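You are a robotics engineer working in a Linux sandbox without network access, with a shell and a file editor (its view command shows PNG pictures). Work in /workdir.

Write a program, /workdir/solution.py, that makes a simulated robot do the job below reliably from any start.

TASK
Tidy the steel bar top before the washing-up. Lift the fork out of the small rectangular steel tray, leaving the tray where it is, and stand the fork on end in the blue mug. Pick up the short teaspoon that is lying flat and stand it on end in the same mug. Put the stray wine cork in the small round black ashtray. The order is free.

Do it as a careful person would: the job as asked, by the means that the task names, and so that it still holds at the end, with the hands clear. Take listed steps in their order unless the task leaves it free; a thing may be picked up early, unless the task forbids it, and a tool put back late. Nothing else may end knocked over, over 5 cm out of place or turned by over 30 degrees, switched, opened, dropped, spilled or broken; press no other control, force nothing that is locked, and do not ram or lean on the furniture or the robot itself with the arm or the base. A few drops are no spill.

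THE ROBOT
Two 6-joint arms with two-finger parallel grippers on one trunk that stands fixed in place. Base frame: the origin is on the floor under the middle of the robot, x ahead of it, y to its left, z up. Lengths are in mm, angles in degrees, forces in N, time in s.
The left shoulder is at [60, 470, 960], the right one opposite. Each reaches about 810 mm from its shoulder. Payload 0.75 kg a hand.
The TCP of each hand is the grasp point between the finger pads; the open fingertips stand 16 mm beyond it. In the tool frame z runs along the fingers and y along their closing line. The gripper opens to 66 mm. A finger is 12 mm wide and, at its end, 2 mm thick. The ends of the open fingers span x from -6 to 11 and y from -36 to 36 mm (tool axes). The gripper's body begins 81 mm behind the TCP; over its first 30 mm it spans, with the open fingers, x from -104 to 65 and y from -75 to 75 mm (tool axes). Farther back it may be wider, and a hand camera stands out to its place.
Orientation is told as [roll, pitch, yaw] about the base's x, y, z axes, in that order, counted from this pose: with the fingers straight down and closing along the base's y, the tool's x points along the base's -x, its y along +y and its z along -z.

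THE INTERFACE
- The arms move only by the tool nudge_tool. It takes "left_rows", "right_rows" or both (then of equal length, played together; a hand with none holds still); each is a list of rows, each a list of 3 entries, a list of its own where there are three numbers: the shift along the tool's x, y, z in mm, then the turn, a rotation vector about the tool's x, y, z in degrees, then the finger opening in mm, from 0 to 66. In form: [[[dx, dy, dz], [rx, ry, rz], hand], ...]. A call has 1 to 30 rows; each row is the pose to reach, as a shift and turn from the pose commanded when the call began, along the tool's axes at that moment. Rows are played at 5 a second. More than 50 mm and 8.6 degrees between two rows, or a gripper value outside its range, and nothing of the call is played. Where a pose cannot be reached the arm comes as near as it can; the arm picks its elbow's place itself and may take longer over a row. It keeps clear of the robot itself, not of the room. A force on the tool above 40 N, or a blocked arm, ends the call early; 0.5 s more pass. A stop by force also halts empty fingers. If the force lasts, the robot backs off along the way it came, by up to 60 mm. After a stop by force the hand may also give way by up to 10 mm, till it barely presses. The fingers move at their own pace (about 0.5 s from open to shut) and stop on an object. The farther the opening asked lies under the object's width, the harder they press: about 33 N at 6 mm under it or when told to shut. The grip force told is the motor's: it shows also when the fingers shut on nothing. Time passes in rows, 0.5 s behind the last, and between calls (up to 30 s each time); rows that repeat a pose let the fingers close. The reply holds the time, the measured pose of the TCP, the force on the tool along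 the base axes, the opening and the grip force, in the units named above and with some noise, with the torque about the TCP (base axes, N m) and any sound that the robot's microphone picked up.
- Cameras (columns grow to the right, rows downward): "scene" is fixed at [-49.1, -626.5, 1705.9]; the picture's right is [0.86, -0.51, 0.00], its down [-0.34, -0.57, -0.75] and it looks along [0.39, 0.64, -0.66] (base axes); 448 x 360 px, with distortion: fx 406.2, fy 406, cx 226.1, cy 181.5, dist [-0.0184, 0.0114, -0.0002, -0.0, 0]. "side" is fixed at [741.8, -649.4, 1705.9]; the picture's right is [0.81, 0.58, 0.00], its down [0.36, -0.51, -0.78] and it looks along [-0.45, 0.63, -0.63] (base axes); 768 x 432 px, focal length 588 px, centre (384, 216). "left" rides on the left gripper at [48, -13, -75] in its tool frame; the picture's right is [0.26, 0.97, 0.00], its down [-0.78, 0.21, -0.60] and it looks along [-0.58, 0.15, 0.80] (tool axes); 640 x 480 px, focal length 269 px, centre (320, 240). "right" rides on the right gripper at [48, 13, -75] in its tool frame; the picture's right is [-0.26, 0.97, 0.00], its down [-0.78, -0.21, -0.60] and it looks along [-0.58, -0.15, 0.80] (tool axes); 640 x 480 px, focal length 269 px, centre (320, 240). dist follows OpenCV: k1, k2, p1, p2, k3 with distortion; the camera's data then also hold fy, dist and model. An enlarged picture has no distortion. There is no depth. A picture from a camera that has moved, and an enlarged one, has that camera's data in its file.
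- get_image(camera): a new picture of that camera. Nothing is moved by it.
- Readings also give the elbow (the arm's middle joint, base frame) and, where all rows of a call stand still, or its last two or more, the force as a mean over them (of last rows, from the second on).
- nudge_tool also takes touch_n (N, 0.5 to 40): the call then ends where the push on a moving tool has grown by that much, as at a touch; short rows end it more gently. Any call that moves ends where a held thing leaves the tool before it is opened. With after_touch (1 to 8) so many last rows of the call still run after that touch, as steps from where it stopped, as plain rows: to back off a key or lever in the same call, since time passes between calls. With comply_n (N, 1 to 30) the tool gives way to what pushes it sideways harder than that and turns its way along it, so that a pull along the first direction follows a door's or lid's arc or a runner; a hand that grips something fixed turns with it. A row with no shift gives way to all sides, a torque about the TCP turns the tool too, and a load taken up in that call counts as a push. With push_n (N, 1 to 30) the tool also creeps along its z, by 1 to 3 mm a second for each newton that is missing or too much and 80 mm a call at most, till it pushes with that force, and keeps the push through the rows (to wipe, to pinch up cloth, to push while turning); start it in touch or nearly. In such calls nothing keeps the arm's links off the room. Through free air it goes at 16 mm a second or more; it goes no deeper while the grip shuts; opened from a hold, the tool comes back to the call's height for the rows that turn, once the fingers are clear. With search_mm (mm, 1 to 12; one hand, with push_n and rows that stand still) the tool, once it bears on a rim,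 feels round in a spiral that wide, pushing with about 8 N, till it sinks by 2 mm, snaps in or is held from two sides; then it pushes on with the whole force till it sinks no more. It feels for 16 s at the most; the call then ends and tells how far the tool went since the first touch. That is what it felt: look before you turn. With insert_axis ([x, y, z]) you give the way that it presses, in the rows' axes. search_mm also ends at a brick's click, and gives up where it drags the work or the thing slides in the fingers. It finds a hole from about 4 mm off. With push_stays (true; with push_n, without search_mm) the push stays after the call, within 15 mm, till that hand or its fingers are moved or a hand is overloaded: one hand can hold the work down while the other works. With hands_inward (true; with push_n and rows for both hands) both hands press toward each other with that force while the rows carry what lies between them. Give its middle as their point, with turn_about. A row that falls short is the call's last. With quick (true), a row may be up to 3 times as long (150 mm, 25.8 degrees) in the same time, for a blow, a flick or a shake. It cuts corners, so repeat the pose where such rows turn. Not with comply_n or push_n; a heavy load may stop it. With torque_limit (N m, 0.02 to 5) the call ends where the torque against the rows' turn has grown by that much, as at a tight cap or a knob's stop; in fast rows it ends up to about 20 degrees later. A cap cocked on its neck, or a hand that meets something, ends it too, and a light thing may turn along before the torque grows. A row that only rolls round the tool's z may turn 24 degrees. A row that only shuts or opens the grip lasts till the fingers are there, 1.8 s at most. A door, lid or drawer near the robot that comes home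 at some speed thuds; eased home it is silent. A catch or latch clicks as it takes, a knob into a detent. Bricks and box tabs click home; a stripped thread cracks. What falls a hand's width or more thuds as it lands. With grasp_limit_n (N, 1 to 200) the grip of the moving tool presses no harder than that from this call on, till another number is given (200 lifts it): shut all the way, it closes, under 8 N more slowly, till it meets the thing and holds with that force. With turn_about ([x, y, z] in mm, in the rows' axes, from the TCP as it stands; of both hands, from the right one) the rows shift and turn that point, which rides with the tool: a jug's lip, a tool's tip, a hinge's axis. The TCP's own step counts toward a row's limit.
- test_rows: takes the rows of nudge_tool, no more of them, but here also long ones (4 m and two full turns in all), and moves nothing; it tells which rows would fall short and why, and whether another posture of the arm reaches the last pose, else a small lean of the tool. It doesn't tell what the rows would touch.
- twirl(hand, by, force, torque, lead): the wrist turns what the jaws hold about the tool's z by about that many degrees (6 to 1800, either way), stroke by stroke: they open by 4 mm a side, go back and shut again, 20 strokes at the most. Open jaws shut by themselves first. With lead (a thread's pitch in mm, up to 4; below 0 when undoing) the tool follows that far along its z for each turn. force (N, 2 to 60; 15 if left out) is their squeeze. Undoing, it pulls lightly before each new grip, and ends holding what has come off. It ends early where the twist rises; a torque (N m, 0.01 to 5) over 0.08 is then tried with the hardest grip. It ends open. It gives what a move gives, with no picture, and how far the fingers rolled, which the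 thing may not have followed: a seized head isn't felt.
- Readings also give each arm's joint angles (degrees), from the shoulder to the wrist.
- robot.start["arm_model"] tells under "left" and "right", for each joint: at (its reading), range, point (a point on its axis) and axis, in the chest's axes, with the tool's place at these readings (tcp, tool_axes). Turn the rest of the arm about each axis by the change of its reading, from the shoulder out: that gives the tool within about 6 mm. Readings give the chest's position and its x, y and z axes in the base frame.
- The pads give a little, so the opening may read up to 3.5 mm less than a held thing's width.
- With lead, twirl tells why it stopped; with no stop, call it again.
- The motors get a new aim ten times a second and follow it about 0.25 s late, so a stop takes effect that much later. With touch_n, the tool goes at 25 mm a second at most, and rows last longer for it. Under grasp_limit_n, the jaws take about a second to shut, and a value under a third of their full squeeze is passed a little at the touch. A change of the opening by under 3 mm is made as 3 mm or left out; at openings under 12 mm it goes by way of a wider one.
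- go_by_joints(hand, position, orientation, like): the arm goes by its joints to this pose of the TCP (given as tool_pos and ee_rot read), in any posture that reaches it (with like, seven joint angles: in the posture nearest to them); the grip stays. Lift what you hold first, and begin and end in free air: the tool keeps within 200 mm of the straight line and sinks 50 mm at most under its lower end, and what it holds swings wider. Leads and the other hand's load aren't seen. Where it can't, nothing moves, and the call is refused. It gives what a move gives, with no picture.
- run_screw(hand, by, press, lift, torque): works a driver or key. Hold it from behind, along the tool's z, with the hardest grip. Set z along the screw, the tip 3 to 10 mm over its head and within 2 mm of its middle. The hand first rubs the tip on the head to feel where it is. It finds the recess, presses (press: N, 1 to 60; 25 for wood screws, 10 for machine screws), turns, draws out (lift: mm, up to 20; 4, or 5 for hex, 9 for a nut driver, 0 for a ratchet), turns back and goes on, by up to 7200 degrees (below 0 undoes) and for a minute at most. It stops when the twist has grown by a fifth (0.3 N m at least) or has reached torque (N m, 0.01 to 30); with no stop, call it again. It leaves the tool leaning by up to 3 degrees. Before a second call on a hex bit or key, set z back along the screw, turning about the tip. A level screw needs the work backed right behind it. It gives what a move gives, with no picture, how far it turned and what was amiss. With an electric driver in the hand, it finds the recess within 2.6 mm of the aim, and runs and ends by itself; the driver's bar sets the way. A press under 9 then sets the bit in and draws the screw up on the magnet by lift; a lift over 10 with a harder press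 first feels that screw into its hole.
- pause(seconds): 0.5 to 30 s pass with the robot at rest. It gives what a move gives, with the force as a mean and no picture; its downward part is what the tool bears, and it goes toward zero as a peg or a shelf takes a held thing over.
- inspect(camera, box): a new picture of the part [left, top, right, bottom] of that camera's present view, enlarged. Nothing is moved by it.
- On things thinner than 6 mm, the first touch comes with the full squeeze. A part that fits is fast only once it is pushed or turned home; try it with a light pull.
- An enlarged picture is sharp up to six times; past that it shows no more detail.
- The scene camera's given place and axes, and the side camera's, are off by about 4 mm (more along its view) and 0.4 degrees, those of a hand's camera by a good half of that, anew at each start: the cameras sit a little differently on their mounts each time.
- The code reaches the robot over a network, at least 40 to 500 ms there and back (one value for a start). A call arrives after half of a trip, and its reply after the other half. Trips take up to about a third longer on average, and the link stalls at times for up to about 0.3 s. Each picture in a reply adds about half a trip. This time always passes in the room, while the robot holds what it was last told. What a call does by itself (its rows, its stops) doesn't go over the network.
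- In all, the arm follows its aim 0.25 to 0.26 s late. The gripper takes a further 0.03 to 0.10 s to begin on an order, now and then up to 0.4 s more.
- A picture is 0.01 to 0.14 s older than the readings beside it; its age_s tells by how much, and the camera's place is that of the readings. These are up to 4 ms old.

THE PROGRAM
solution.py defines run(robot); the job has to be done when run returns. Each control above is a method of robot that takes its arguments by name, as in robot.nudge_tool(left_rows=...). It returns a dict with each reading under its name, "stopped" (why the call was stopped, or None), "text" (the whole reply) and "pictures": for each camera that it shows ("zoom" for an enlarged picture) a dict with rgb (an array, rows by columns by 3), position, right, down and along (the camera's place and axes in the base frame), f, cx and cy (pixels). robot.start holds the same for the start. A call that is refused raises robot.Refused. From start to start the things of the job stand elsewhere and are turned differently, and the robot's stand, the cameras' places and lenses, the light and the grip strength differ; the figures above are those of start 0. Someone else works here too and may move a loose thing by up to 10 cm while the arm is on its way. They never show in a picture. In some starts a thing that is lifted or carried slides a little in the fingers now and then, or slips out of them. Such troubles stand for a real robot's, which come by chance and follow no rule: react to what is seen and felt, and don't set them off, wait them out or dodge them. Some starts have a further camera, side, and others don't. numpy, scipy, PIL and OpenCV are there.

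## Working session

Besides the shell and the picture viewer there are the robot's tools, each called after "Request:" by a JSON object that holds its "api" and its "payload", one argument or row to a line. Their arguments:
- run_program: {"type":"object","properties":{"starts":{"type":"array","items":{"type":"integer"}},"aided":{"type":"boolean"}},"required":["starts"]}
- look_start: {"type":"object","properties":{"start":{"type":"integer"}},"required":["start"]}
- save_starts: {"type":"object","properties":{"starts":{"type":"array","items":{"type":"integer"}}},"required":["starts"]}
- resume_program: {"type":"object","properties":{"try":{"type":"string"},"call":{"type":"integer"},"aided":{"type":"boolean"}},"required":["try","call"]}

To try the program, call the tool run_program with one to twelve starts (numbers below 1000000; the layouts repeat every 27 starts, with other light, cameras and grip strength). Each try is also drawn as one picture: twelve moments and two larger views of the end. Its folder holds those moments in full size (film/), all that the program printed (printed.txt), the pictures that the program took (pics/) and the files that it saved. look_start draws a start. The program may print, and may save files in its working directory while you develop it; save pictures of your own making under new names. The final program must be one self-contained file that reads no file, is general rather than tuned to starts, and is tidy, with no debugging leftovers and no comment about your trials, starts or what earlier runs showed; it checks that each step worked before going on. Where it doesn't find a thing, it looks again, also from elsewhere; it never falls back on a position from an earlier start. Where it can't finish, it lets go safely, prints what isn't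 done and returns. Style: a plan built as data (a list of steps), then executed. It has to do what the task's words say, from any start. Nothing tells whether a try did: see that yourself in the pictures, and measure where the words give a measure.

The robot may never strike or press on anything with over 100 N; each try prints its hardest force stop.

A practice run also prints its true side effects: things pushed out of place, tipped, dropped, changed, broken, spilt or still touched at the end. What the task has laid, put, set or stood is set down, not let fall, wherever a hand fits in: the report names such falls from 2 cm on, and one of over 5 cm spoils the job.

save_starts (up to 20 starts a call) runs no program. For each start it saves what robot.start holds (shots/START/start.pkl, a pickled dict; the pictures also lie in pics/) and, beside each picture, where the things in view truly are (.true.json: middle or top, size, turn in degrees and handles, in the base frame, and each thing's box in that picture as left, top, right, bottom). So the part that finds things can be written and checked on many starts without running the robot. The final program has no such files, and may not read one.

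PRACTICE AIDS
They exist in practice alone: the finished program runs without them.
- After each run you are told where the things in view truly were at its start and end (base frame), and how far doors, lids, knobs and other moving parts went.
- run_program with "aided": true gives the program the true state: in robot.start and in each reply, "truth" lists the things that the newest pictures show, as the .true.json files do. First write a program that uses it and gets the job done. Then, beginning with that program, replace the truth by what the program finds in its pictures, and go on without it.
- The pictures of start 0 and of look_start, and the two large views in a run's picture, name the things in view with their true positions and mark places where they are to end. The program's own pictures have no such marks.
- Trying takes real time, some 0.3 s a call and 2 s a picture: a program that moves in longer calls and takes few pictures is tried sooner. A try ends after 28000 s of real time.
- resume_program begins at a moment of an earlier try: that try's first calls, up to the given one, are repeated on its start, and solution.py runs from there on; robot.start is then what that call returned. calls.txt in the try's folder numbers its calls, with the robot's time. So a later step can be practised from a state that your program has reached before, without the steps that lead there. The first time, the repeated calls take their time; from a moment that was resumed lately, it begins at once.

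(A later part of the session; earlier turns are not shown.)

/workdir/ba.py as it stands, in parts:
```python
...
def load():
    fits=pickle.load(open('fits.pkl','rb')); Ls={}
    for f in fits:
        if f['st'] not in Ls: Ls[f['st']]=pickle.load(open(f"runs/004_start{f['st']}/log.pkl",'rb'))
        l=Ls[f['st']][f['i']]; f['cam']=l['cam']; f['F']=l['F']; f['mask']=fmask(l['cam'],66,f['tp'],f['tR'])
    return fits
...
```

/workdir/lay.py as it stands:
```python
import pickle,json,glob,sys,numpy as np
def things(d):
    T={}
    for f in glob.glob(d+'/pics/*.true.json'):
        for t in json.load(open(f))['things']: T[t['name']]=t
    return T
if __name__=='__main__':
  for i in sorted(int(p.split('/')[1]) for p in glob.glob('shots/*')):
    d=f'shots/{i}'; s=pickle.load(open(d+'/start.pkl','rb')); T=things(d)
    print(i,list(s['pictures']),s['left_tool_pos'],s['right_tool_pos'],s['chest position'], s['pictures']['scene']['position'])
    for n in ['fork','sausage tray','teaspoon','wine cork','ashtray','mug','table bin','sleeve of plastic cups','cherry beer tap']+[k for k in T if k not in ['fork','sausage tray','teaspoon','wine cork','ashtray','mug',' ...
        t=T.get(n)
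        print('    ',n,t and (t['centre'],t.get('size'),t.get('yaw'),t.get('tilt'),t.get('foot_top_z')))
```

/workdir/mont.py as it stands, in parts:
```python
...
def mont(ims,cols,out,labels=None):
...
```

```bash
cd /workdir && cat src/c_kin.py src/f_plan.py p1.py
```

```text
# ---------------------------------------------------------------------------- the arms

SHOULDERS = {"left": np.array([60.0, 470.0, 960.0]), "right": np.array([60.0, -470.0, 960.0])}
UPPER_ARM, UPPER_ARM_BEND, FOREARM, HAND = 305.85, 11.23, 300.0, 199.75
JOINT_MIN = np.array([-120, -60, 24, -169, -99, -169])
JOINT_MAX = np.array([120, 64, 165, 169, 120, 169])
JOINT_WEIGHT = np.array([1.5, 1.5, 1.0, 0.5, 0.6, 0.3])    # how much a degree of each joint counts
# A joint rests SAG beyond its command, less PLAY in the direction that it last moved.
SAG = np.array([0.0, 1.27, 0.31, 0.0, 0.11, 0.0])
PLAY = np.array([0.13, 0.98, 0.41, 0.13, 0.26, 0.18])
OPEN = 66.0
FINGERTIP, FINGERTIP_HALF = 16.0, 6.0
# A finger's sections along the tool: z, from x, to x, thickness.
FINGER = ((16, -6, 6, 2), (3, -10, 8, 7), (-10, -14, 10, 12), (-25, -19, 12, 19),
          (-45, -26, 15, 32), (-62, -30, 19, 38))
PALM = [(x, y, -101, 22) for x in (-22, 0) for y in (-56, -19, 19, 56)] + [
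    (-82, 0, -110, 30), (-50, 0, -110, 22), (0, 0, -140, 32), (0, 0, -170, 34), (0, 0, -200, 36)]
BODY_MARGIN = 7.0


def hand_camera(hand):
    """The pose of a hand's camera in the tool frame; its axes are right, down and along."""
    side = 1 if hand == "right" else -1
    return shift(48, 13 * side, -75) @ turn(Z, 90 + 15.15 * side) @ turn(X, -36.6)


def finger_corners(gap, side):
    return np.array([(x, side * (gap / 2 + y), z) for z, x0, x1, thick in FINGER
                     for x in (x0, x1) for y in (0, thick)])


def links(shoulder, joints):
    """The poses of the forearm (at the elbow) and of the tool."""
    waist, lift, bend, roll, pitch, spin = np.moveaxis(joints, -1, 0)
    elbow = (shift(*shoulder) @ turn(Z, waist) @ turn(Y, lift + UPPER_ARM_BEND) @ shift(z=UPPER_ARM)
             @ turn(Y, bend - UPPER_ARM_BEND))
    return elbow, elbow @ shift(z=FOREARM) @ turn(Z, roll) @ turn(Y, pitch) @ turn(Z, spin) @ shift(z=HAND)


def solve(shoulder, tool, flip):
    """The joints for tool poses, the wrist bent one way or the other (flip: 1, -1); NaN if none."""
    x, y, z = np.moveaxis(tool[..., :3, 3] - HAND * tool[..., :3, 2] - shoulder, -1, 0)
    cosine = (x * x + y * y + z * z - UPPER_ARM ** 2 - FOREARM ** 2) / (2 * UPPER_ARM * FOREARM)
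    bend = np.arccos(np.clip(cosine, -1, 1))
    lift = np.arctan2(np.hypot(x, y), z) - np.arctan2(FOREARM * np.sin(bend),
                                                      UPPER_ARM + FOREARM * np.cos(bend))
    waist = np.arctan2(y, x)
    wrist = turn(Y, -np.degrees(lift + bend)) @ turn(Z, -np.degrees(waist)) @ tool
    joints = np.degrees(np.stack([
        waist, lift, bend, np.arctan2(flip * wrist[..., 1, 2], flip * wrist[..., 0, 2]),
        flip * np.arccos(np.clip(wrist[..., 2, 2], -1, 1)),
        np.arctan2(flip * wrist[..., 2, 1], -flip * wrist[..., 2, 0])], -1))
    joints += [0, -UPPER_ARM_BEND, UPPER_ARM_BEND, 0, 0, 0]
    joints[((joints < JOINT_MIN) | (joints > JOINT_MAX)).any(-1)] = np.nan
    return joints


def arm_balls(hand, shoulder, joints, gap):
    """Balls that cover the fingers, then the rest of the arm."""
    elbow, tool = links(shoulder, joints)
    fingers = np.vstack([finger_corners(gap, side) for side in (-1, 1)])
    camera = hand_camera(hand)[:3, 3]
    palm = np.array(PALM + [(*camera, 17), (28, camera[1], -90, 14)], float)
    forearm = np.array([(0, 0, z, 36 if z > 150 else 42 - z / 10) for z in range(0, 300, 40)], float)
    body = np.concatenate([carry(tool, palm), carry(elbow, forearm)], -2) + [0, 0, 0, BODY_MARGIN]
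    return carry(tool, np.c_[fingers, np.zeros(len(fingers))]), body


def travel(start, end):
    return norm((end - start) * JOINT_WEIGHT, axis=-1)


# ---------------------------------------------------------------------------- planning

DOWN = turn(Y, 180)        # the tool with its fingers straight down
TIGHT, ROOMY = 4.0, 20.0   # clearance that is needed, and that is wanted
HOVER = 55.0


@dataclass
class Space:
    """What one arm has to keep clear of, with the finger opening and the load that it has."""
    hand: str
    shoulder: np.ndarray
    things: dict
    other_arm: np.ndarray
    gap: float = OPEN
    load: np.ndarray = None

    def clearance(self, joints, on_top=False):
        """The least distance from anything; on_top lets fingers and load touch what they rest on."""
        fingers, body = arm_balls(self.hand, self.shoulder, joints, self.gap)
        parts = [body, fingers]
        if self.load is not None:
            parts.append(carry(links(self.shoulder, joints)[1], self.load))
        balls = np.concatenate(parts, -2).astype(np.float32)
        gaps = room_distance(balls[..., :3], self.things) - balls[..., 3]
        raised = body if on_top else balls
        outer = np.concatenate([body, balls[..., body.shape[-2]::6, :]], -2)
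        apart = norm(outer[..., None, :3] - self.other_arm[:, :3], axis=-1) - self.other_arm[:, 3]
        return np.minimum.reduce([gaps.min(-1), (raised[..., 2] - raised[..., 3]).min(-1) - TOP,
                                  (apart.min(-1) - outer[..., 3]).min(-1) - ROOMY])

    def strokes(self, tools, on_top=True):
        """Joints and cost for short strokes, each a series of tool poses, in both wrist postures."""
        joints = np.concatenate([solve(self.shoulder, tools, flip) for flip in (1, -1)])
        step = np.nan_to_num(abs(np.diff(joints, axis=1)), nan=999).max((1, 2), initial=0)
        usable = np.flatnonzero((step < 25) & ~np.isnan(joints).any((1, 2)))
        joints = joints[usable]
        clearance = self.clearance(joints, on_top).min(1)
        cost = (np.maximum(ROOMY - clearance, 0) ** 2 / 8
                + np.maximum(40 - joints[..., 2].min(1), 0) ** 2 / 12
                + np.maximum(18 - abs(joints[..., 4]).min(1), 0) ** 2 / 8)
        clear = clearance > TIGHT
        return usable[clear] % len(tools), joints[clear], cost[clear]


def stroke(tool, way, count=3):
    """The poses from one end of a straight way up to the tool pose at its other end."""
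    steps = np.linspace(1, 0, count)[:, None] * way[..., None, :]
    return shift(*np.moveaxis(steps, -1, 0)) @ tool[..., None, :, :]


def grasps(name):
    """Ways to pinch a lying piece: tool poses in its frame, fingertips on the top, and their cost."""
    piece = SHAPES[name]
    if name == "cork":
        x, tilt, lean, spin = grid([0], range(-45, 46, 15), range(-20, 21, 10), (0, 180))
        cost = (tilt / 12) ** 2 + (lean / 5) ** 2
    else:
        x, tilt, lean, spin = grid(GRIP_PLACES[name], range(-32, 33, 8), (-8, 0, 8), (0, 180))
        cost = (tilt / 12) ** 2 + (lean / 3) ** 2 + abs(x - GRIP_PLACES[name][0]) / 2
    half_width, height = piece.section(x)
    tool = shift(x, 0, height) @ turn(X, lean) @ turn(Y, -tilt) @ turn(Z, spin) @ DOWN
    lowest = (FINGERTIP_HALF * abs(tool[:, 2, 0]) + (half_width + 4) * abs(tool[:, 2, 1]))
    depth = (height - lowest) / -tool[:, 2, 2]
    return tool @ shift(z=depth - FINGERTIP), cost


GRIP_PLACES = {"teaspoon": (-42, -34, -50), "fork": (-35, -20, -50)}


def standing_poses(name, mug):
    """Poses of a utensil standing head down on the mug's floor, and their cost."""
    piece = SHAPES[name]
    spin, lean = grid(range(0, 360, 10), (-10, 0, 8, 16, 22))
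    foot = shift(-piece.along[-1], 0, -piece.height[-1])
    middle = np.interp(piece.along[-1] - 90, piece.along, piece.height) - piece.height[-1]
    back = 45 * np.tan(np.radians(lean)) - middle / 2
    pose = (shift(*mug[:2, 3], TOP + SHAPES["mug"].floor) @ turn(Z, spin) @ shift(-back, 0, 0)
            @ turn(Y, lean) @ turn(Z, 180) @ turn(Y, 90) @ foot)
    return pose, ((lean - 10) / 5) ** 2


def lying_poses(name, ashtray):
    """Poses of the cork lying in the ashtray, and their cost."""
    spin, roll = grid(range(0, 360, 15), range(-20, 21, 10))
    height = SHAPES[name].height[0]
    pose = (shift(*ashtray[:2, 3], TOP + SHAPES["ashtray"].floor + height) @ turn(Z, spin)
            @ turn(X, roll) @ shift(z=-height))
    return pose, (roll / 8) ** 2

exec(''.join(open(f'src/{n}.py').read() for n in ('a_head','b_bar','c_kin','f_plan')))
import pickle,time,sys
from lay import things
NM={'table bin':'bin','sleeve of plastic cups':'cups','mug':'mug','ashtray':'ashtray','sausage tray':'tray','wine cork':'cork','teaspoon':'teaspoon','fork':'fork'}
def truth_pose(t,F):
    c=np.array(t['centre'])-F; p=shift(c[0],c[1],t['foot_top_z'][0])@turn(Z,t['yaw'])
    return p@shift(-18) if t['name']=='mug' else p
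def layout(i):
    T=things(f'shots/{i}'); F=np.array(T['fork']['centre'])*[1,1,0]
    th={NM[k]:truth_pose(t,F) for k,t in T.items() if k in NM}
    th.setdefault('bin',shift(195,335,920)); th.setdefault('tray',shift(0,0,920)@turn(Z,145)); return F,th
if __name__=='__main__':
  s=pickle.load(open('shots/0/start.pkl','rb')); c=s['pictures']['right']
  q=np.array(s['right_joint angles'])[[0,1,3,4,5,6]]; print((links(SHOULDERS['right'],q)[1]@hand_camera('right')).round(3),c['right'],c['down'],c['along'],c['position'])
  far=np.array([[0,0,9999.,1]])
  for i in range(27):
    F,th=layout(i); line=f'{i:2d}'
    for name,goal in (('cork','ashtray'),('teaspoon','mug'),('fork','mug')):
        pose=th.pop(name); G,gc=grasps(name); best=(999,); ng=0
        P,pc=(lying_poses if name=='cork' else standing_poses)(name,th[goal])
        for hand in HANDS:
            sp=Space(hand,SHOULDERS[hand]-F,th,far,gap=40 if name=='cork' else 30)
            tools=pose@G; ii,J,c=sp.strokes(stroke(tools,-HOVER*tools[:,:3,2])); c=c+gc[ii]; ng+=len(ii)
            sp.gap=30 if name=='cork' else 20
            for k in np.argsort(c):
                if c[k]>best[0]: break
                T=P@G[ii[k]]; i2,J2,c2=sp.strokes(stroke(T,np.array([0,0,45. if name=='cork' else 105]))) if name!='cork' else Space(hand,sp.shoulder,th,far,gap=30).strokes(stroke(shift(z=5)@T,np.array([0,0,45.])))
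                if len(i2)==0: continue
                tot=c[k]+c2+pc[i2]+travel(J[k,0],J2[:,0])/10; m=tot.argmin()
                if tot[m]<best[0]: best=(tot[m],hand[0],round(float(np.degrees(np.arcsin(G[ii[k],0,2])))),round(float(np.degrees(np.arcsin(G[ii[k],1,2])))),round(float(np.degrees(np.arcsin(-T[i2[m],2,2])))),round(float(c[k])),round(float(c2[m])))
        line+=f' | {name[:4]} n={ng:3d} {best[0]:4.0f} {str(best[1:]):28s}'
    print(line)
```

```bash
cd /workdir && cat loc.py ba.py lay.py geo.py mont.py fing.py
```

```text
import numpy as np, cv2
from scipy.spatial.transform import Rotation as Rot
from scipy.optimize import minimize
from geo import project
from fing import FING
FANS=[((-126,706.6),90,[[-67.8,185.9],[-22.2,181.2],[29.5,180.9],[74.6,183.1],[78.1,265.0],[75.2,331.9],[76.1,393.1],[73.9,448.8],[79.2,527.9],[75.5,593.2],[74.9,659.6],[77.3,727.2],[76.1,802.1],[73.0,903.4],[39.3,938.5],[22.0,1003.3],[7.4,1092.3]]),
((70.2,-135.3),72,[[245.7,-90.5],[246.5,-40.2],[245.1,14.3],[246.2,70.1],[239.7,124.2],[198.0,131.0],[154.9,141.9],[106.1,136.7],[55.7,123.5],[8.4,123.5],[-90.0,120.4],[-137.1,113.8],[-134.6,52.6],[-134.8,4.4],[-136.8,-54.9],[-136.5,-117.7]])]
def model(step=6):
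    P=[];A=[];W=[]
    def seg(a,b,w=1,z=921):
        a=np.array(a,float);b=np.array(b,float);n=max(2,int(np.linalg.norm(b-a)/step))
        for t in np.linspace(0,1,n): P.append([*(a+(b-a)*t),z]);A.append(np.arctan2(*(b-a)[::-1]));W.append(w)
    for c,r,E in FANS:
        for e in E:
            d=np.subtract(e,c);L=np.linalg.norm(d);d/=L
            seg(c+d*max(r,L*.45),e); seg(e+d*7,e+d*24,-1)
    seg((-135*0-100,-134),(200,-134),1,920)
    P=np.array(P);A=np.array(A);W=np.array(W,float)
    a=np.radians(145);u=P[:,:2]@[np.cos(a),np.sin(a)];v=P[:,:2]@[-np.sin(a),np.cos(a)]
    k=~((abs(u)<105)&(abs(v)<80))
    P,A,W=list(P[k]),list(A[k]),list(W[k])
    seg((286,-500),(286,250),.5,922); seg((-168,-500),(-168,1000),.5,922)
    return np.array(P),np.array(A),np.array(W)
MP,MA,MW=model()
def axes(c): return np.array([c['right'],c['down'],c['along']])
def fmask(cam,gap,tp,tR):
    m=np.ones(cam['rgb'].shape[:2],np.uint8)
    for s in (1,-1):
        P=FING.copy();P[:,1]=s*(P[:,1]+gap/2); uv,_=project(cam,tp+P@tR.T)
        cv2.fillConvexPoly(m,cv2.convexHull(uv.astype(np.int32)),0)
    return cv2.erode(m,np.ones((13,13)))
S=1.25
def field(cam,mask,F):
    x0,y0=F[0]-230,F[1]-550
    X,Y=np.meshgrid(x0+S*np.arange(480),y0+S*np.arange(1300),indexing='ij')
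    uv,d=project(cam,np.stack([X,Y,X*0+921],-1)); uv[d<10]=-99; uv=(uv-.5).astype(np.float32)
    g=np.log(cv2.GaussianBlur(cam['rgb'].astype(np.float32).mean(-1),(0,0),.6)+40)
    g=cv2.remap(g,uv[...,0],uv[...,1],cv2.INTER_LINEAR,borderMode=cv2.BORDER_REPLICATE)
    ok=cv2.remap(mask,uv[...,0],uv[...,1],cv2.INTER_NEAREST); ok=cv2.erode(ok,np.ones((3,3))).astype(np.float32)
    ok*=np.hypot(X-cam['position'][0],Y-cam['position'][1])<2.2*(cam['position'][2]-920)
    g=cv2.GaussianBlur(g,(0,0),.6)
    G=cv2.Sobel(g,cv2.CV_32F,0,1)/8+1j*cv2.Sobel(g,cv2.CV_32F,1,0)/8
    m=abs(G); Z=-G*G/(m*(m+.03)+1e-9)*ok
    return np.dstack([Z.real,Z.imag]).astype(np.float32),np.array([x0,y0]),ok
def moved(cam,x):
    c=dict(cam); R=Rot.from_rotvec(x[:3],degrees=True).as_matrix()
    for k in ('right','down','along'): c[k]=R@cam[k]
    c['position']=cam['position']+x[3:]; return c
def scorer(cam,Z,o,ok,F,sig,sub=1):
    P=MP+[F[0],F[1],0]; Zs=cv2.GaussianBlur(Z,(0,0),sig/S); Zs=Zs-cv2.GaussianBlur(Z,(0,0),sig*2.5/S+4)*ok[...,None]
    near=cv2.dilate(ok,np.ones((41,41))); ij=np.clip(((P[:,:2]-o)/S).astype(int),0,np.array(ok.shape)-1)
    k=np.flatnonzero(near[ij[:,0],ij[:,1]]>0)[::sub]; P=P[k]; cw=(np.cos(2*MA[k])*MW[k]).astype(np.float32); sw=(np.sin(2*MA[k])*MW[k]).astype(np.float32)
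    c=cam['position']
    def f(X):
        X=np.atleast_2d(X); R=Rot.from_rotvec(X[:,:3],degrees=True).as_matrix()
        d=(P[None]-c-X[:,None,3:])@R
        t=(921-c[2])/np.minimum(d[...,2],-1)
        u=((c[:2]+d[...,:2]*t[...,None]-o)/S).astype(np.float32)
        v=cv2.remap(Zs,u[...,1],u[...,0],cv2.INTER_LINEAR)
        return (v[...,0]@cw+v[...,1]@sw)*sub
    return f
def cem(f,x,sd,rng,n=150,it=12):
    Cv=np.diag(np.square(sd))
    for _ in range(it):
        X=rng.multivariate_normal(x,Cv,n); X[0]=x; s=f(X); E=X[np.argsort(-s)[:n//6]]
        D=E-x; Cv=.7*D.T@D/len(E)+.3*Cv*.7; x=E.mean(0)
    return x,f(x[None])[0]
def fit(cam,mask,F,span=7,pt=12.):
    rng=np.random.default_rng(0)
    Z,o,ok=field(cam,mask,F); f=scorer(cam,Z,o,ok,F,4,2)
    a=np.arange(-span,span+.01,1.); G=np.stack(np.meshgrid(a,a,a),-1).reshape(-1,3); G=np.c_[G,G*0]
    s=f(G); top=[]
    for i in np.argsort(-s):
        if all(np.linalg.norm(G[i]-t)>2.5 for t in top): top.append(G[i])
        if len(top)==6: break
    f2=scorer(cam,Z,o,ok,F,2.5)
    pr=lambda X:((X[:,3:]/pt)**2).sum(1)*.5+((X[:,:3]/4)**2).sum(1)*.5
    res=sorted([cem(lambda X:f2(X)-pr(X),t,[1,1,1,6,6,6],rng,it=20) for t in top],key=lambda r:-r[1])
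    x,s=cem(lambda X:f2(X)-.3*pr(X),res[0][0],[.4,.4,.3,3,3,3],rng,n=300,it=25)
    return x,s,[round(r[1]) for r in res]
def draw(cam,F):
    im=cam['rgb'][...,::-1].copy(); uv,d=project(cam,MP+[F[0],F[1],0])
    for p,z,w in zip(uv,d,MW):
        if z>10 and w>0 and abs(p).max()<3000: cv2.circle(im,(int(p[0]*8-4),int(p[1]*8-4)),8,(0,0,255),-1,cv2.LINE_AA,3)
    return im
from loc import *; from kin import *; from geo import *
import copy
from scipy.optimize import least_squares
from scipy.sparse import lil_matrix
from scipy.ndimage import gaussian_filter1d
def ribs_init():
    R=[]
    for c,r,E in FANS:
        for e in E:
            d=np.subtract(e,c);L=np.linalg.norm(d); R.append([*c,np.arctan2(d[1],d[0]),max(r+10,L*.4),L+2])
    return np.array(R)
def intray(P,m=0):
    a=np.radians(145);u=P[...,:2]@[np.cos(a),np.sin(a)];v=P[...,:2]@[-np.sin(a),np.cos(a)]; return (abs(u)<105+m)&(abs(v)<80+m)
def ground(cam,uv,z):
    d=np.c_[(uv-[cam['cx'],cam['cy']])/cam['f'],np.ones(len(uv))]@axes(cam)
    return cam['position']+d*((z-cam['position'][2])/d[:,2])[:,None]
def measure(cam,mask,F,R,rng=5):
    g=np.log(cam['rgb'].astype(np.float32).mean(-1)+40); out=[]
    def samp(P):
        uv,d=project(cam,np.concatenate([P+F[:2],P[...,:1]*0+921],-1)); uv[d<10]=-99; uv=(uv-.5).astype(np.float32)
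        return cv2.remap(g,uv[...,0],uv[...,1],cv2.INTER_LINEAR),cv2.remap(mask,uv[...,0],uv[...,1],cv2.INTER_NEAREST).all()
    b=np.arange(-14,14.1,.5); kb=np.arange(-8,8.1,.5); ker=np.where(abs(kb)<=4.6,1.,0)*(.6+.4*(abs(kb)>2.5)); ker=ker/ker.sum()-(abs(kb)>5.4)/(abs(kb)>5.4).sum()
    for k,(cx,cy,a,r0,r1) in enumerate(R):
        t=np.array([np.cos(a),np.sin(a)]);n=np.array([-t[1],t[0]]);c=np.array([cx,cy]); last=None
        for j,r in enumerate(np.arange(r1-16,r0+10,-25)):
            p=c+t*r
            if intray(p,12) or np.linalg.norm(p+F[:2]-cam['position'][:2])>1.8*(cam['position'][2]-920): continue
            v,ok=samp(p+np.arange(-12,12.1,1)[:,None,None]*t+b[None,:,None]*n)
            if not ok: continue
            e=np.abs(gaussian_filter1d(v.mean(0),1,order=1))*2; e=np.sqrt(e+.003); sc=np.convolve(e,ker,'same'); sc[abs(b)>rng]=-9
            i=sc.argmax()
            if sc[i]<.04 or abs(b[i])>rng-.4: continue
            off=b[i]+.25*(sc[i-1]-sc[i+1])/(sc[i-1]-2*sc[i]+sc[i+1])
            out.append((k,0,*project(cam,np.r_[p+off*n+F[:2],921])[0],sc[i]))
            if j==0:
                s=np.arange(-18,18.1,.5); v,ok=samp(c+t*r1+n*off+s[:,None,None]*t+np.arange(-6,6.1,.5)[None,:,None]*n)
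                if not ok: continue
                e=np.sqrt(np.abs(gaussian_filter1d(v,1,order=1,axis=1))*2+.003).mean(1); st=np.convolve(e,np.r_[-np.ones(16),0,np.ones(16)]/16,'same'); st[abs(s)>9]=-9; i=st.argmax()
                if st[i]>.04 and abs(s[i])<8.4: out.append((k,1,*project(cam,np.r_[c+t*(r1+s[i])+n*off+F[:2],921])[0],st[i]))
    return np.array(out).reshape(-1,5)
def resid(cam,F,R,m):
    P=ground(cam,m[:,2:4],921)[:,:2]-F[:2]; r=R[m[:,0].astype(int)]; d=P-r[:,:2]; c,s=np.cos(r[:,2]),np.sin(r[:,2])
    return np.where(m[:,1]==0,-d[:,0]*s+d[:,1]*c,d[:,0]*c+d[:,1]*s-r[:,4])
def load():
    fits=pickle.load(open('fits.pkl','rb')); Ls={}
    for f in fits:
        if f['st'] not in Ls: Ls[f['st']]=pickle.load(open(f"runs/004_start{f['st']}/log.pkl",'rb'))
        l=Ls[f['st']][f['i']]; f['cam']=l['cam']; f['F']=l['F']; f['mask']=fmask(l['cam'],66,f['tp'],f['tR'])
    return fits
def jointcam(f,d,m,extra=None):
    p0,R0_=fk(f['h'],f['q']); p1,R1=fk(f['h'],f['q']+np.radians(d)); c=dict(f['cam']); D=R1@R0_.T@R0_@Rot.from_rotvec(m[:3],degrees=True).as_matrix()@R0_.T
    for k in ('right','down','along'): c[k]=D@c[k]
    c['position']=p1+R1@(R0_.T@(f['cam']['position']-p0)+m[3:]); return c
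if __name__=='__main__':
    fits=load(); R=ribs_init()
    for f in fits: f['m']=measure(moved(f['cam'],f['x']),f['mask'],f['F'],R)
    print([len(f['m']) for f in fits])
    groups=sorted({(f['st'],f['h']) for f in fits}); X={g:np.zeros(12) for g in groups}
    for it in range(3):
      for g in groups:
        fs=[f for f in fits if (f['st'],f['h'])==g]
        def res(x): return np.concatenate([resid(jointcam(f,x[:6],x[6:]),f['F'],R,f['m']) for f in fs]+[x[:6]/4,x[6:9]/.2,x[9:]/1.5])
        o=least_squares(res,X[g],loss='soft_l1',f_scale=1.5); X[g]=o.x
        if it==2: print(g,o.x.round(1),[round(float(np.median(abs(resid(jointcam(f,o.x[:6],o.x[6:]),f['F'],R,f['m'])))),1) for f in fs])
        for f in fs: f['m']=measure(jointcam(f,o.x[:6],o.x[6:]),f['mask'],f['F'],R) if it>5 else f['m']
    for f in fits:
        o=least_squares(lambda x:np.r_[resid(moved(f['cam'],x),f['F'],R,f['m']),x[:3]/4,x[3:]/10],f['x'],loss='soft_l1',f_scale=1.5); f['x2']=o.x; f['e']=np.median(abs(o.fun[:-6]))
    print(np.round([f['e'] for f in fits],1))
import pickle,json,glob,sys,numpy as np
def things(d):
    T={}
    for f in glob.glob(d+'/pics/*.true.json'):
        for t in json.load(open(f))['things']: T[t['name']]=t
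    return T
if __name__=='__main__':
  for i in sorted(int(p.split('/')[1]) for p in glob.glob('shots/*')):
    d=f'shots/{i}'; s=pickle.load(open(d+'/start.pkl','rb')); T=things(d)
    print(i,list(s['pictures']),s['left_tool_pos'],s['right_tool_pos'],s['chest position'], s['pictures']['scene']['position'])
    for n in ['fork','sausage tray','teaspoon','wine cork','ashtray','mug','table bin','sleeve of plastic cups','cherry beer tap']+[k for k in T if k not in ['fork','sausage tray','teaspoon','wine cork','ashtray','mug','table bin','sleeve of plastic cups','cherry beer tap','dark beer tap','sink spout','hot tap','cold tap']]:
        t=T.get(n)
        print('    ',n,t and (t['centre'],t.get('size'),t.get('yaw'),t.get('tilt'),t.get('foot_top_z')))
import numpy as np, cv2, pickle, json, glob
from lay import things
def project(cam,P):
    P=np.asarray(P,float); d=P-cam['position']
    z=d@cam['along']; x=d@cam['right']/z; y=d@cam['down']/z
    if 'dist' in cam:
        k1,k2,p1,p2,k3=cam['dist']; r2=x*x+y*y; g=1+k1*r2+k2*r2**2+k3*r2**3
        x,y=x*g+2*p1*x*y+p2*(r2+2*x*x), y*g+p1*(r2+2*y*y)+2*p2*x*y
    return np.stack([cam['cx']+cam['f']*x,cam['cy']+cam.get('fy',cam['f'])*y],-1),z
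def ortho(cam,x0,x1,y0,y1,s=1.,z=920):
    X,Y=np.meshgrid(np.arange(x1,x0,-s),np.arange(y1,y0,-s),indexing='ij')
    uv,d=project(cam,np.stack([X,Y,X*0+z],-1)); uv[d<1]=-99
    uv=uv.astype(np.float32)-0.5
    return cv2.remap(cam['rgb'],uv[...,0],uv[...,1],cv2.INTER_CUBIC)
def start(i):
    s=pickle.load(open(f'shots/{i}/start.pkl','rb')); return s,things(f'shots/{i}')
import cv2,numpy as np,sys
def mont(ims,cols,out,labels=None):
    h=max(i.shape[0] for i in ims); w=max(i.shape[1] for i in ims)
    rows=(len(ims)+cols-1)//cols
    M=np.zeros((rows*h,cols*w,3),np.uint8)
    for k,i in enumerate(ims):
        i=i.copy()
        if i.ndim==2: i=cv2.cvtColor(i,cv2.COLOR_GRAY2BGR)
        if labels: cv2.putText(i,str(labels[k]),(4,16),0,0.55,(0,255,0),2)
        M[k//cols*h:k//cols*h+i.shape[0],k%cols*w:k%cols*w+i.shape[1]]=i
    cv2.imwrite(out,M)
from geo import *
from mont import *
def handcam(h):
    s=1 if h=='right' else -1
    al=np.array([-0.58,-0.15*s,0.8]); ri=np.array([-0.26*s,0.97,0]); 
    ri=np.array([-np.sin(np.arctan2(13,48))*s,np.cos(np.arctan2(13,48)),0]); al=al-ri*(al@ri); al/=np.linalg.norm(al)
    return dict(position=np.array([48,13.*s,-75]),right=ri,down=np.cross(al,ri),along=al,f=269.2,cx=320,cy=240)
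FING=np.array([(-6,0,16),(6,0,16),(-6,3,16),(6,3,16),(16,0,-50),(-30,0,-62),(14,32,-45),(-30,32,-62),(19,45,-55),(19,0,-62)],float)
def hull(h,g,sgn):
    P=FING.copy(); P[:,1]=sgn*(P[:,1]+g/2); uv,z=project(handcam(h),P); return cv2.convexHull(uv.astype(np.int32))
if __name__=='__main__':
    L=pickle.load(open('runs/004_start0/log.pkl','rb'))
    ims=[]
    for h,g,im in [('right',66,L[1]['cam']['rgb'][...,::-1]),('left',66,L[19]['cam']['rgb'][...,::-1]),('right',12.5,cv2.imread('runs/003_start0/pics/008_right.png'))]:
        im=(255*(im/255.)**.6).astype(np.uint8).copy()
        for s in (1,-1): cv2.polylines(im,[hull(h,g,s)],True,(0,0,255))
        ims.append(im)
    mont(ims,3,'v/a.png')
```

```bash
cd /workdir && cat exp2.py kin.py; cat runs/005_start0/calls.txt | head -20; ls runs/005_start0 runs/005_start0/film; python -c "
import json
print(json.dumps(json.load(open('shots/0/pics/000_scene.true.json')))[:2500])"
```

```text
def run(robot):
    T={t['name']:t for t in robot.start['truth']}
    F=np.array(T['fork']['centre']); F[2]=0
    log=[]
    def go(h,p,R,pic=True):
        qs=ik(h,np.array(p,float),R)
        if not qs: print('no ik',h,p); return
        try: r=robot.go_by_joints(hand=h,position=[float(x) for x in p],orientation=R2rpy(R).tolist(),like=[float(x) for x in told(h,qs[0])])
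        except robot.Refused as e: print('refused',h,p,e); return
        if pic:
            r=robot.pause(seconds=0.5)
            im=robot.get_image(camera=h)['pictures'][h]
            r.pop('truth'); log.append(dict(hand=h,p=p,R=R,q=qs[0],r=r,cam=im,F=F))
            0 and print(h,np.round(p),np.round(np.array(r[h+'_tool_pos'])-p,1),np.round(told(h,qs[0])),r[h+'_joint angles'],r['stopped'])
    go('left',[280,470,1180],aim(0,0,0),False)
    go('right',F+(-60,0,1180),aim(60,45,0))
    go('right',F+(-20,150,1130),aim(70,75,0))
    go('right',F+(60,150,1200),aim(80,110,170))
    go('right',F+(100,50,1100),aim(20,80,0))
    go('right',F+(-60,0,1180),aim(40,45,0),False)
    go('right',F+(-40,0,1150),aim(30,0,90),False)
    go('left',F+(-150,400,1150),aim(-80,60,0))
    go('left',F+(-150,300,1130),aim(-70,60,0))
    go('right',F+(-40,0,1150),aim(30,0,0),False)
    go('left',F+(-150,300,1130),aim(-70,60,0))
    go('left',F+(-150,450,1130),aim(-20,55,0))
    pickle.dump(log,open('log.pkl','wb'))
import numpy as np, pickle
from scipy.spatial.transform import Rotation as Rot
R0=np.diag([-1.,1,-1])
C=np.array([[0,0,1.],[0,1,0],[-1,0,0]])
def rpy2R(a): return Rot.from_euler('xyz',a,degrees=True).as_matrix()@R0
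def R2rpy(R): return Rot.from_matrix(R@R0).as_euler('xyz',degrees=True)
def rx(a): c,s=np.cos(a),np.sin(a); return np.array([[1,0,0],[0,c,-s],[0,s,c]])
def ry(a): c,s=np.cos(a),np.sin(a); return np.array([[c,0,s],[0,1,0],[-s,0,c]])
def rz(a): c,s=np.cos(a),np.sin(a); return np.array([[c,-s,0],[s,c,0],[0,0,1]])
L1=np.hypot(59.55,300); A1=np.arctan2(59.55,300); L2=300.; L3=199.75
def shoulder(h): return np.array([60,470. if h=='left' else -470,960])
def own(h,q):
    s=-1 if h=='left' else 1
    return np.radians([s*q[0],q[1],q[3],s*q[4],q[5],s*q[6]])
def told(h,q):
    s=-1 if h=='left' else 1; q=np.degrees(q)
    return [s*q[0],q[1],0,q[2],s*q[3],q[4],s*q[5]]
def fk(h,q):
    B=rz(q[0]); e=shoulder(h)+B@ry(q[1]+A1)@[0,0,L1]
    F=B@ry(q[1]+q[2]-np.pi/2); w=e+F[:,0]*L2
    R=F@rx(q[3])@ry(q[4])@rx(q[5])@C
    return w+R[:,2]*L3,R
def ik(h,p,R):
    w=p-R[:,2]*L3-shoulder(h); th=np.arctan2(w[1],w[0]); r=np.hypot(w[0],w[1]); d=np.hypot(r,w[2])
    if d>L1+L2-1: return []
    b=np.arccos((d*d-L1*L1-L2*L2)/(2*L1*L2)); a=np.arctan2(r,w[2])-np.arctan2(L2*np.sin(b),L1+L2*np.cos(b))
    q1=a-A1; q2=b+A1
    M=(rz(th)@ry(q1+q2-np.pi/2)).T@R@C.T
    out=[]
    for s in (1,-1):
        q4=s*np.arccos(np.clip(M[0,0],-1,1)); q3=np.arctan2(s*M[1,0],-s*M[2,0]); q5=np.arctan2(s*M[0,1],s*M[0,2])
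        q=np.array([th,q1,q2,q3,q4,q5]); g=np.degrees(q)
        if -104<g[1]<70 and g[2]<178 and abs(g[3])<175 and -105<g[4]<126 and abs(g[5])<175: out.append(q)
    return sorted(out,key=lambda q:abs(q[3]))
def aim(az,tilt,roll):
    return rz(np.radians(az))@ry(-np.radians(tilt))@R0@rz(np.radians(roll))
1 2.0 s go_by_joints
2 4.0 s go_by_joints
3 5.3 s pause
4 5.7 s get_image
5 8.1 s go_by_joints
6 9.3 s pause
7 9.7 s get_image
8 13.5 s go_by_joints
9 14.8 s pause
10 15.1 s get_image
11 18.6 s go_by_joints
12 19.9 s pause
13 20.2 s get_image
14 22.9 s go_by_joints
15 25.2 s go_by_joints
16 27.3 s go_by_joints
17 28.6 s pause
18 28.9 s get_image
19 30.7 s go_by_joints
20 32.0 s pause
runs/005_start0:
calls.txt
film
film.png
log.pkl
pics
printed.txt
solution.py

runs/005_start0/film:
00_0s.png
01_5s.png
02_5s.png
03_13s.png
04_19s.png
05_19s.png
06_25s.png
07_25s.png
08_31s.png
09_37s.png
10_37s.png
11_42s.png
{"time_s": 0.0, "things": [{"name": "fork", "centre": [420.0, -180.0, 935.0], "size": [195.0, 25.0, 22.0], "yaw": 178.0, "tilt": 0, "foot_top_z": [924.0, 946.0], "handles": [[447.0, -181.0, 931.0]], "box": [263, 237, 330, 268]}, {"name": "mug", "centre": [621.0, -10.0, 968.0], "size": [114.0, 78.0, 95.0], "yaw": 84.0, "tilt": 0, "foot_top_z": [920.0, 1015.0], "box": [306, 155, 340, 199]}, {"name": "teaspoon", "centre": [367.0, 0.0, 927.0], "size": [140.0, 29.0, 14.0], "yaw": 172.0, "tilt": 0, "foot_top_z": [920.0, 934.0], "handles": [[386.0, -3.0, 927.0]], "box": [215, 208, 264, 224]}, {"name": "wine cork", "centre": [310.0, 82.0, 931.0], "size": [44.0, 22.0, 22.0], "yaw": 46.0, "tilt": 0, "foot_top_z": [920.0, 942.0], "box": [201, 195, 212, 212]}, {"name": "ashtray", "centre": [342.0, 320.0, 934.0], "size": [80.0, 77.0, 28.0], "yaw": 47.0, "tilt": 0, "foot_top_z":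 [920.0, 948.0], "box": [166, 142, 192, 164]}, {"name": "cherry beer tap", "centre": [470.0, 275.0, 1275.0], "handles": [[470.0, 275.0, 1285.0]], "moves": "turns", "axis": [0.0, -1.0, 0.0], "pivot": [470.0, 275.0, 1207.0], "now": -0.0, "shut_open": [0.0, 50.0], "box": [215, 30, 225, 65]}, {"name": "dark beer tap", "centre": [470.0, 385.0, 1275.0], "handles": [[470.0, 385.0, 1285.0]], "moves": "turns", "axis": [0.0, -1.0, 0.0], "pivot": [470.0, 385.0, 1207.0], "now": 0.0, "shut_open": [0.0, 50.0], "box": [194, 17, 206, 50]}, {"name": "sink spout", "centre": [602.0, -552.0, 1035.0], "handles": [[597.0, -550.0, 1054.0]], "moves": "turns", "axis": [0.0, 0.0, 1.0], "pivot": [687.0, -594.0, 920.0], "now": -26.0, "shut_open": [-42.0, 42.0], "box": [445, 319, 454, 335]}, {"name": "sleeve of plastic cups", "centre": [525.0, 300.0, 1020.0], "size": [66.0, 66.0, 200.0], "yaw": 0.0, "tilt": 0, "foot_top_z": [920.0, 1120.0], "box": [221, 83, 244, 146]}, {"name": "sausage tray", "centre": [420.0, -180.0, 932.0], "size": [200.0, 150.0, 25.0], "yaw": 145.0, "tilt": 0, "foot_top_z": [920.0, 945.0], "box": [256, 223, 339, 281]}, {"name": "table bin", "centre": [615.0, 155.0, 1005.0], "size": [172.0, 168.0, 170.0], "yaw": 0.0, "tilt": 0, "foot_top_z": [920.0, 1090.0], "box": [254, 93, 318, 173]}, {"name": "hot tap", "centre": [679.0, -531.0, 967.0], "handles": [[678.0, -528.0, 968.0]], "moves": "turns", "axis": [-0.32, 0.91, 0.27], "pivot": [685.0, -548.0, 962.0], "now": 0.0, "shut_open": [0.0, 180.0]}]}
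```

View /workdir/start0/pics/000_side.png

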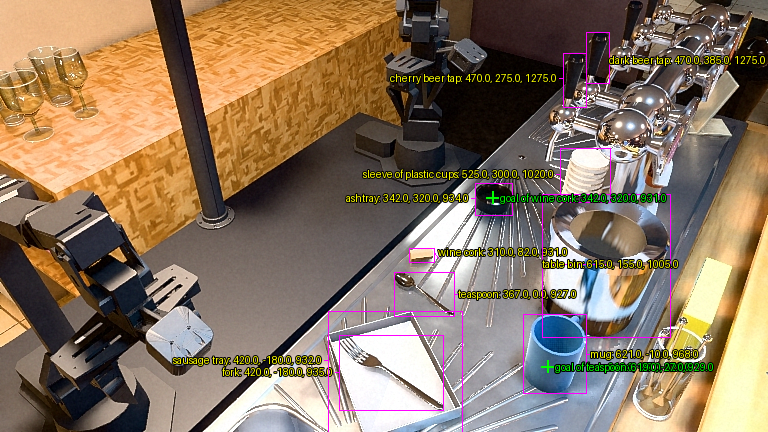

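```bash
cd /workdir && python -c "
import pickle,cv2
from mont import mont
L=pickle.load(open('runs/005_start0/log.pkl','rb'))
print(len(L))
mont([l['cam']['rgb'][...,::-1] for l in L[:6]],3,'v/a.png',list(range(6)))
import glob
from lay import things
for i in range(27):
    T=things(f'shots/{i}'); import numpy as np
    F=np.array(T['fork']['centre'])
    s=''
    for n in ('teaspoon','wine cork','ashtray','mug'):
        t=T.get(n); s+=f\" {n[:4]} {(np.array(t['centre'])-F)[:2].astype(int).tolist()} {int(t['yaw'])}\" if t else ' -'
    print(i,F[:2].astype(int).tolist(),s)
"
```

```text
8
0 [420, -180]  teas [-53, 180] 172 wine [-110, 262] 46 asht [-78, 500] 47 mug [201, 170] 84
1 [520, -130]  teas [-47, 190] 14 wine [-7, 265] 87 asht [-108, 361] 125 mug [115, 187] 6
2 [420, -230]  teas [-24, 155] 5 wine [-94, 219] -156 asht [15, 359] 60 mug [117, 170] 0
3 [470, -180]  teas [-87, 164] -165 wine [-125, 296] 94 asht [-71, 508] 53 mug [100, 179] -9
4 [420, -230]  teas [-39, 197] -36 wine [63, 352] 155 asht [-102, 421] -102 mug [117, 170] 0
5 [420, -230]  teas [-65, 211] -41 wine [42, 275] 122 asht [-108, 430] -120 mug [230, 170] 79
6 [470, -280]  teas [-23, 205] -90 wine [-103, 268] 90 asht [-77, 431] 152 mug [197, 108] -105
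7 [470, -130]  teas [-26, 163] -1 wine [47, 302] -61 asht [-103, 510] 166 mug [117, 170] 0
8 [420, -130]  teas [-74, 185] 177 wine [-27, 244] 150 asht [23, 336] 71 mug [222, 167] -53
9 [470, -280]  teas [-66, 163] 8 wine [-43, 297] 163 asht [-103, 474] 96 mug [234, 142] -51
10 [470, -180]  teas [-45, 177] 166 wine [-106, 320] -104 asht [16, 379] 70 mug [117, 170] 0
11 [420, -230]  teas [-50, 160] -180 wine [4, 422] -16 asht [-34, 234] -78 mug [198, 168] 113
12 [420, -230]  teas [-30, 205] -163 wine [-90, 305] 83 asht [-3, 465] 73 mug [190, 96] -84
13 [420, -230]  teas [-67, 177] -172 wine [9, 361] -176 asht [-100, 407] -56 mug [117, 170] 0
14 [470, -280]  teas [11, 187] 164 wine [-76, 312] -110 asht [-53, 432] 39 mug [226, 103] -94
15 [420, -230]  teas [-24, 195] -14 wine [-15, 303] -97 asht [-32, 433] -154 mug [117, 170] 0
16 [420, -230]  teas [-50, 160] -180 wine [-84, 214] 50 asht [5, 370] 43 mug [208, 175] -161
17 [420, -230]  teas [-13, 206] -54 wine [-13, 396] -91 asht [-105, 401] 96 mug [210, 164] 12
18 [470, -280]  teas [-86, 174] 170 wine [-43, 346] -93 asht [-79, 495] -76 mug [202, 133] -55
19 [470, -130]  teas [-34, 174] 12 wine [-32, 300] 21 asht [-28, 392] 147 mug [117, 170] 0
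20 [420, -230]  teas [-79, 187] 150 wine [-101, 289] -76 asht [-72, 507] -149 mug [221, 159] -126
21 [420, -180]  teas [-75, 196] -2 wine [33, 406] -124 asht [-84, 478] -31 mug [117, 170] 0
22 [420, -230]  teas [-14, 156] -177 wine [-28, 206] 4 asht [-2, 416] 8 mug [208, 161] -27
23 [470, -180]  teas [-49, 178] 160 wine [16, 439] 94 asht [-82, 319] 64 mug [117, 170] 0
24 [470, -130]  teas [-25, 156] 176 wine [-34, 212] -100 asht [-108, 494] 131 mug [117, 170] 0
25 [470, -230]  teas [-89, 201] -171 wine [8, 445] -108 asht [-91, 446] -58 mug [117, 170] 0
26 [420, -130]  teas [-50, 160] -180 wine [32, 265] -3 asht [-86, 407] -154 mug [131, 188] -178
```

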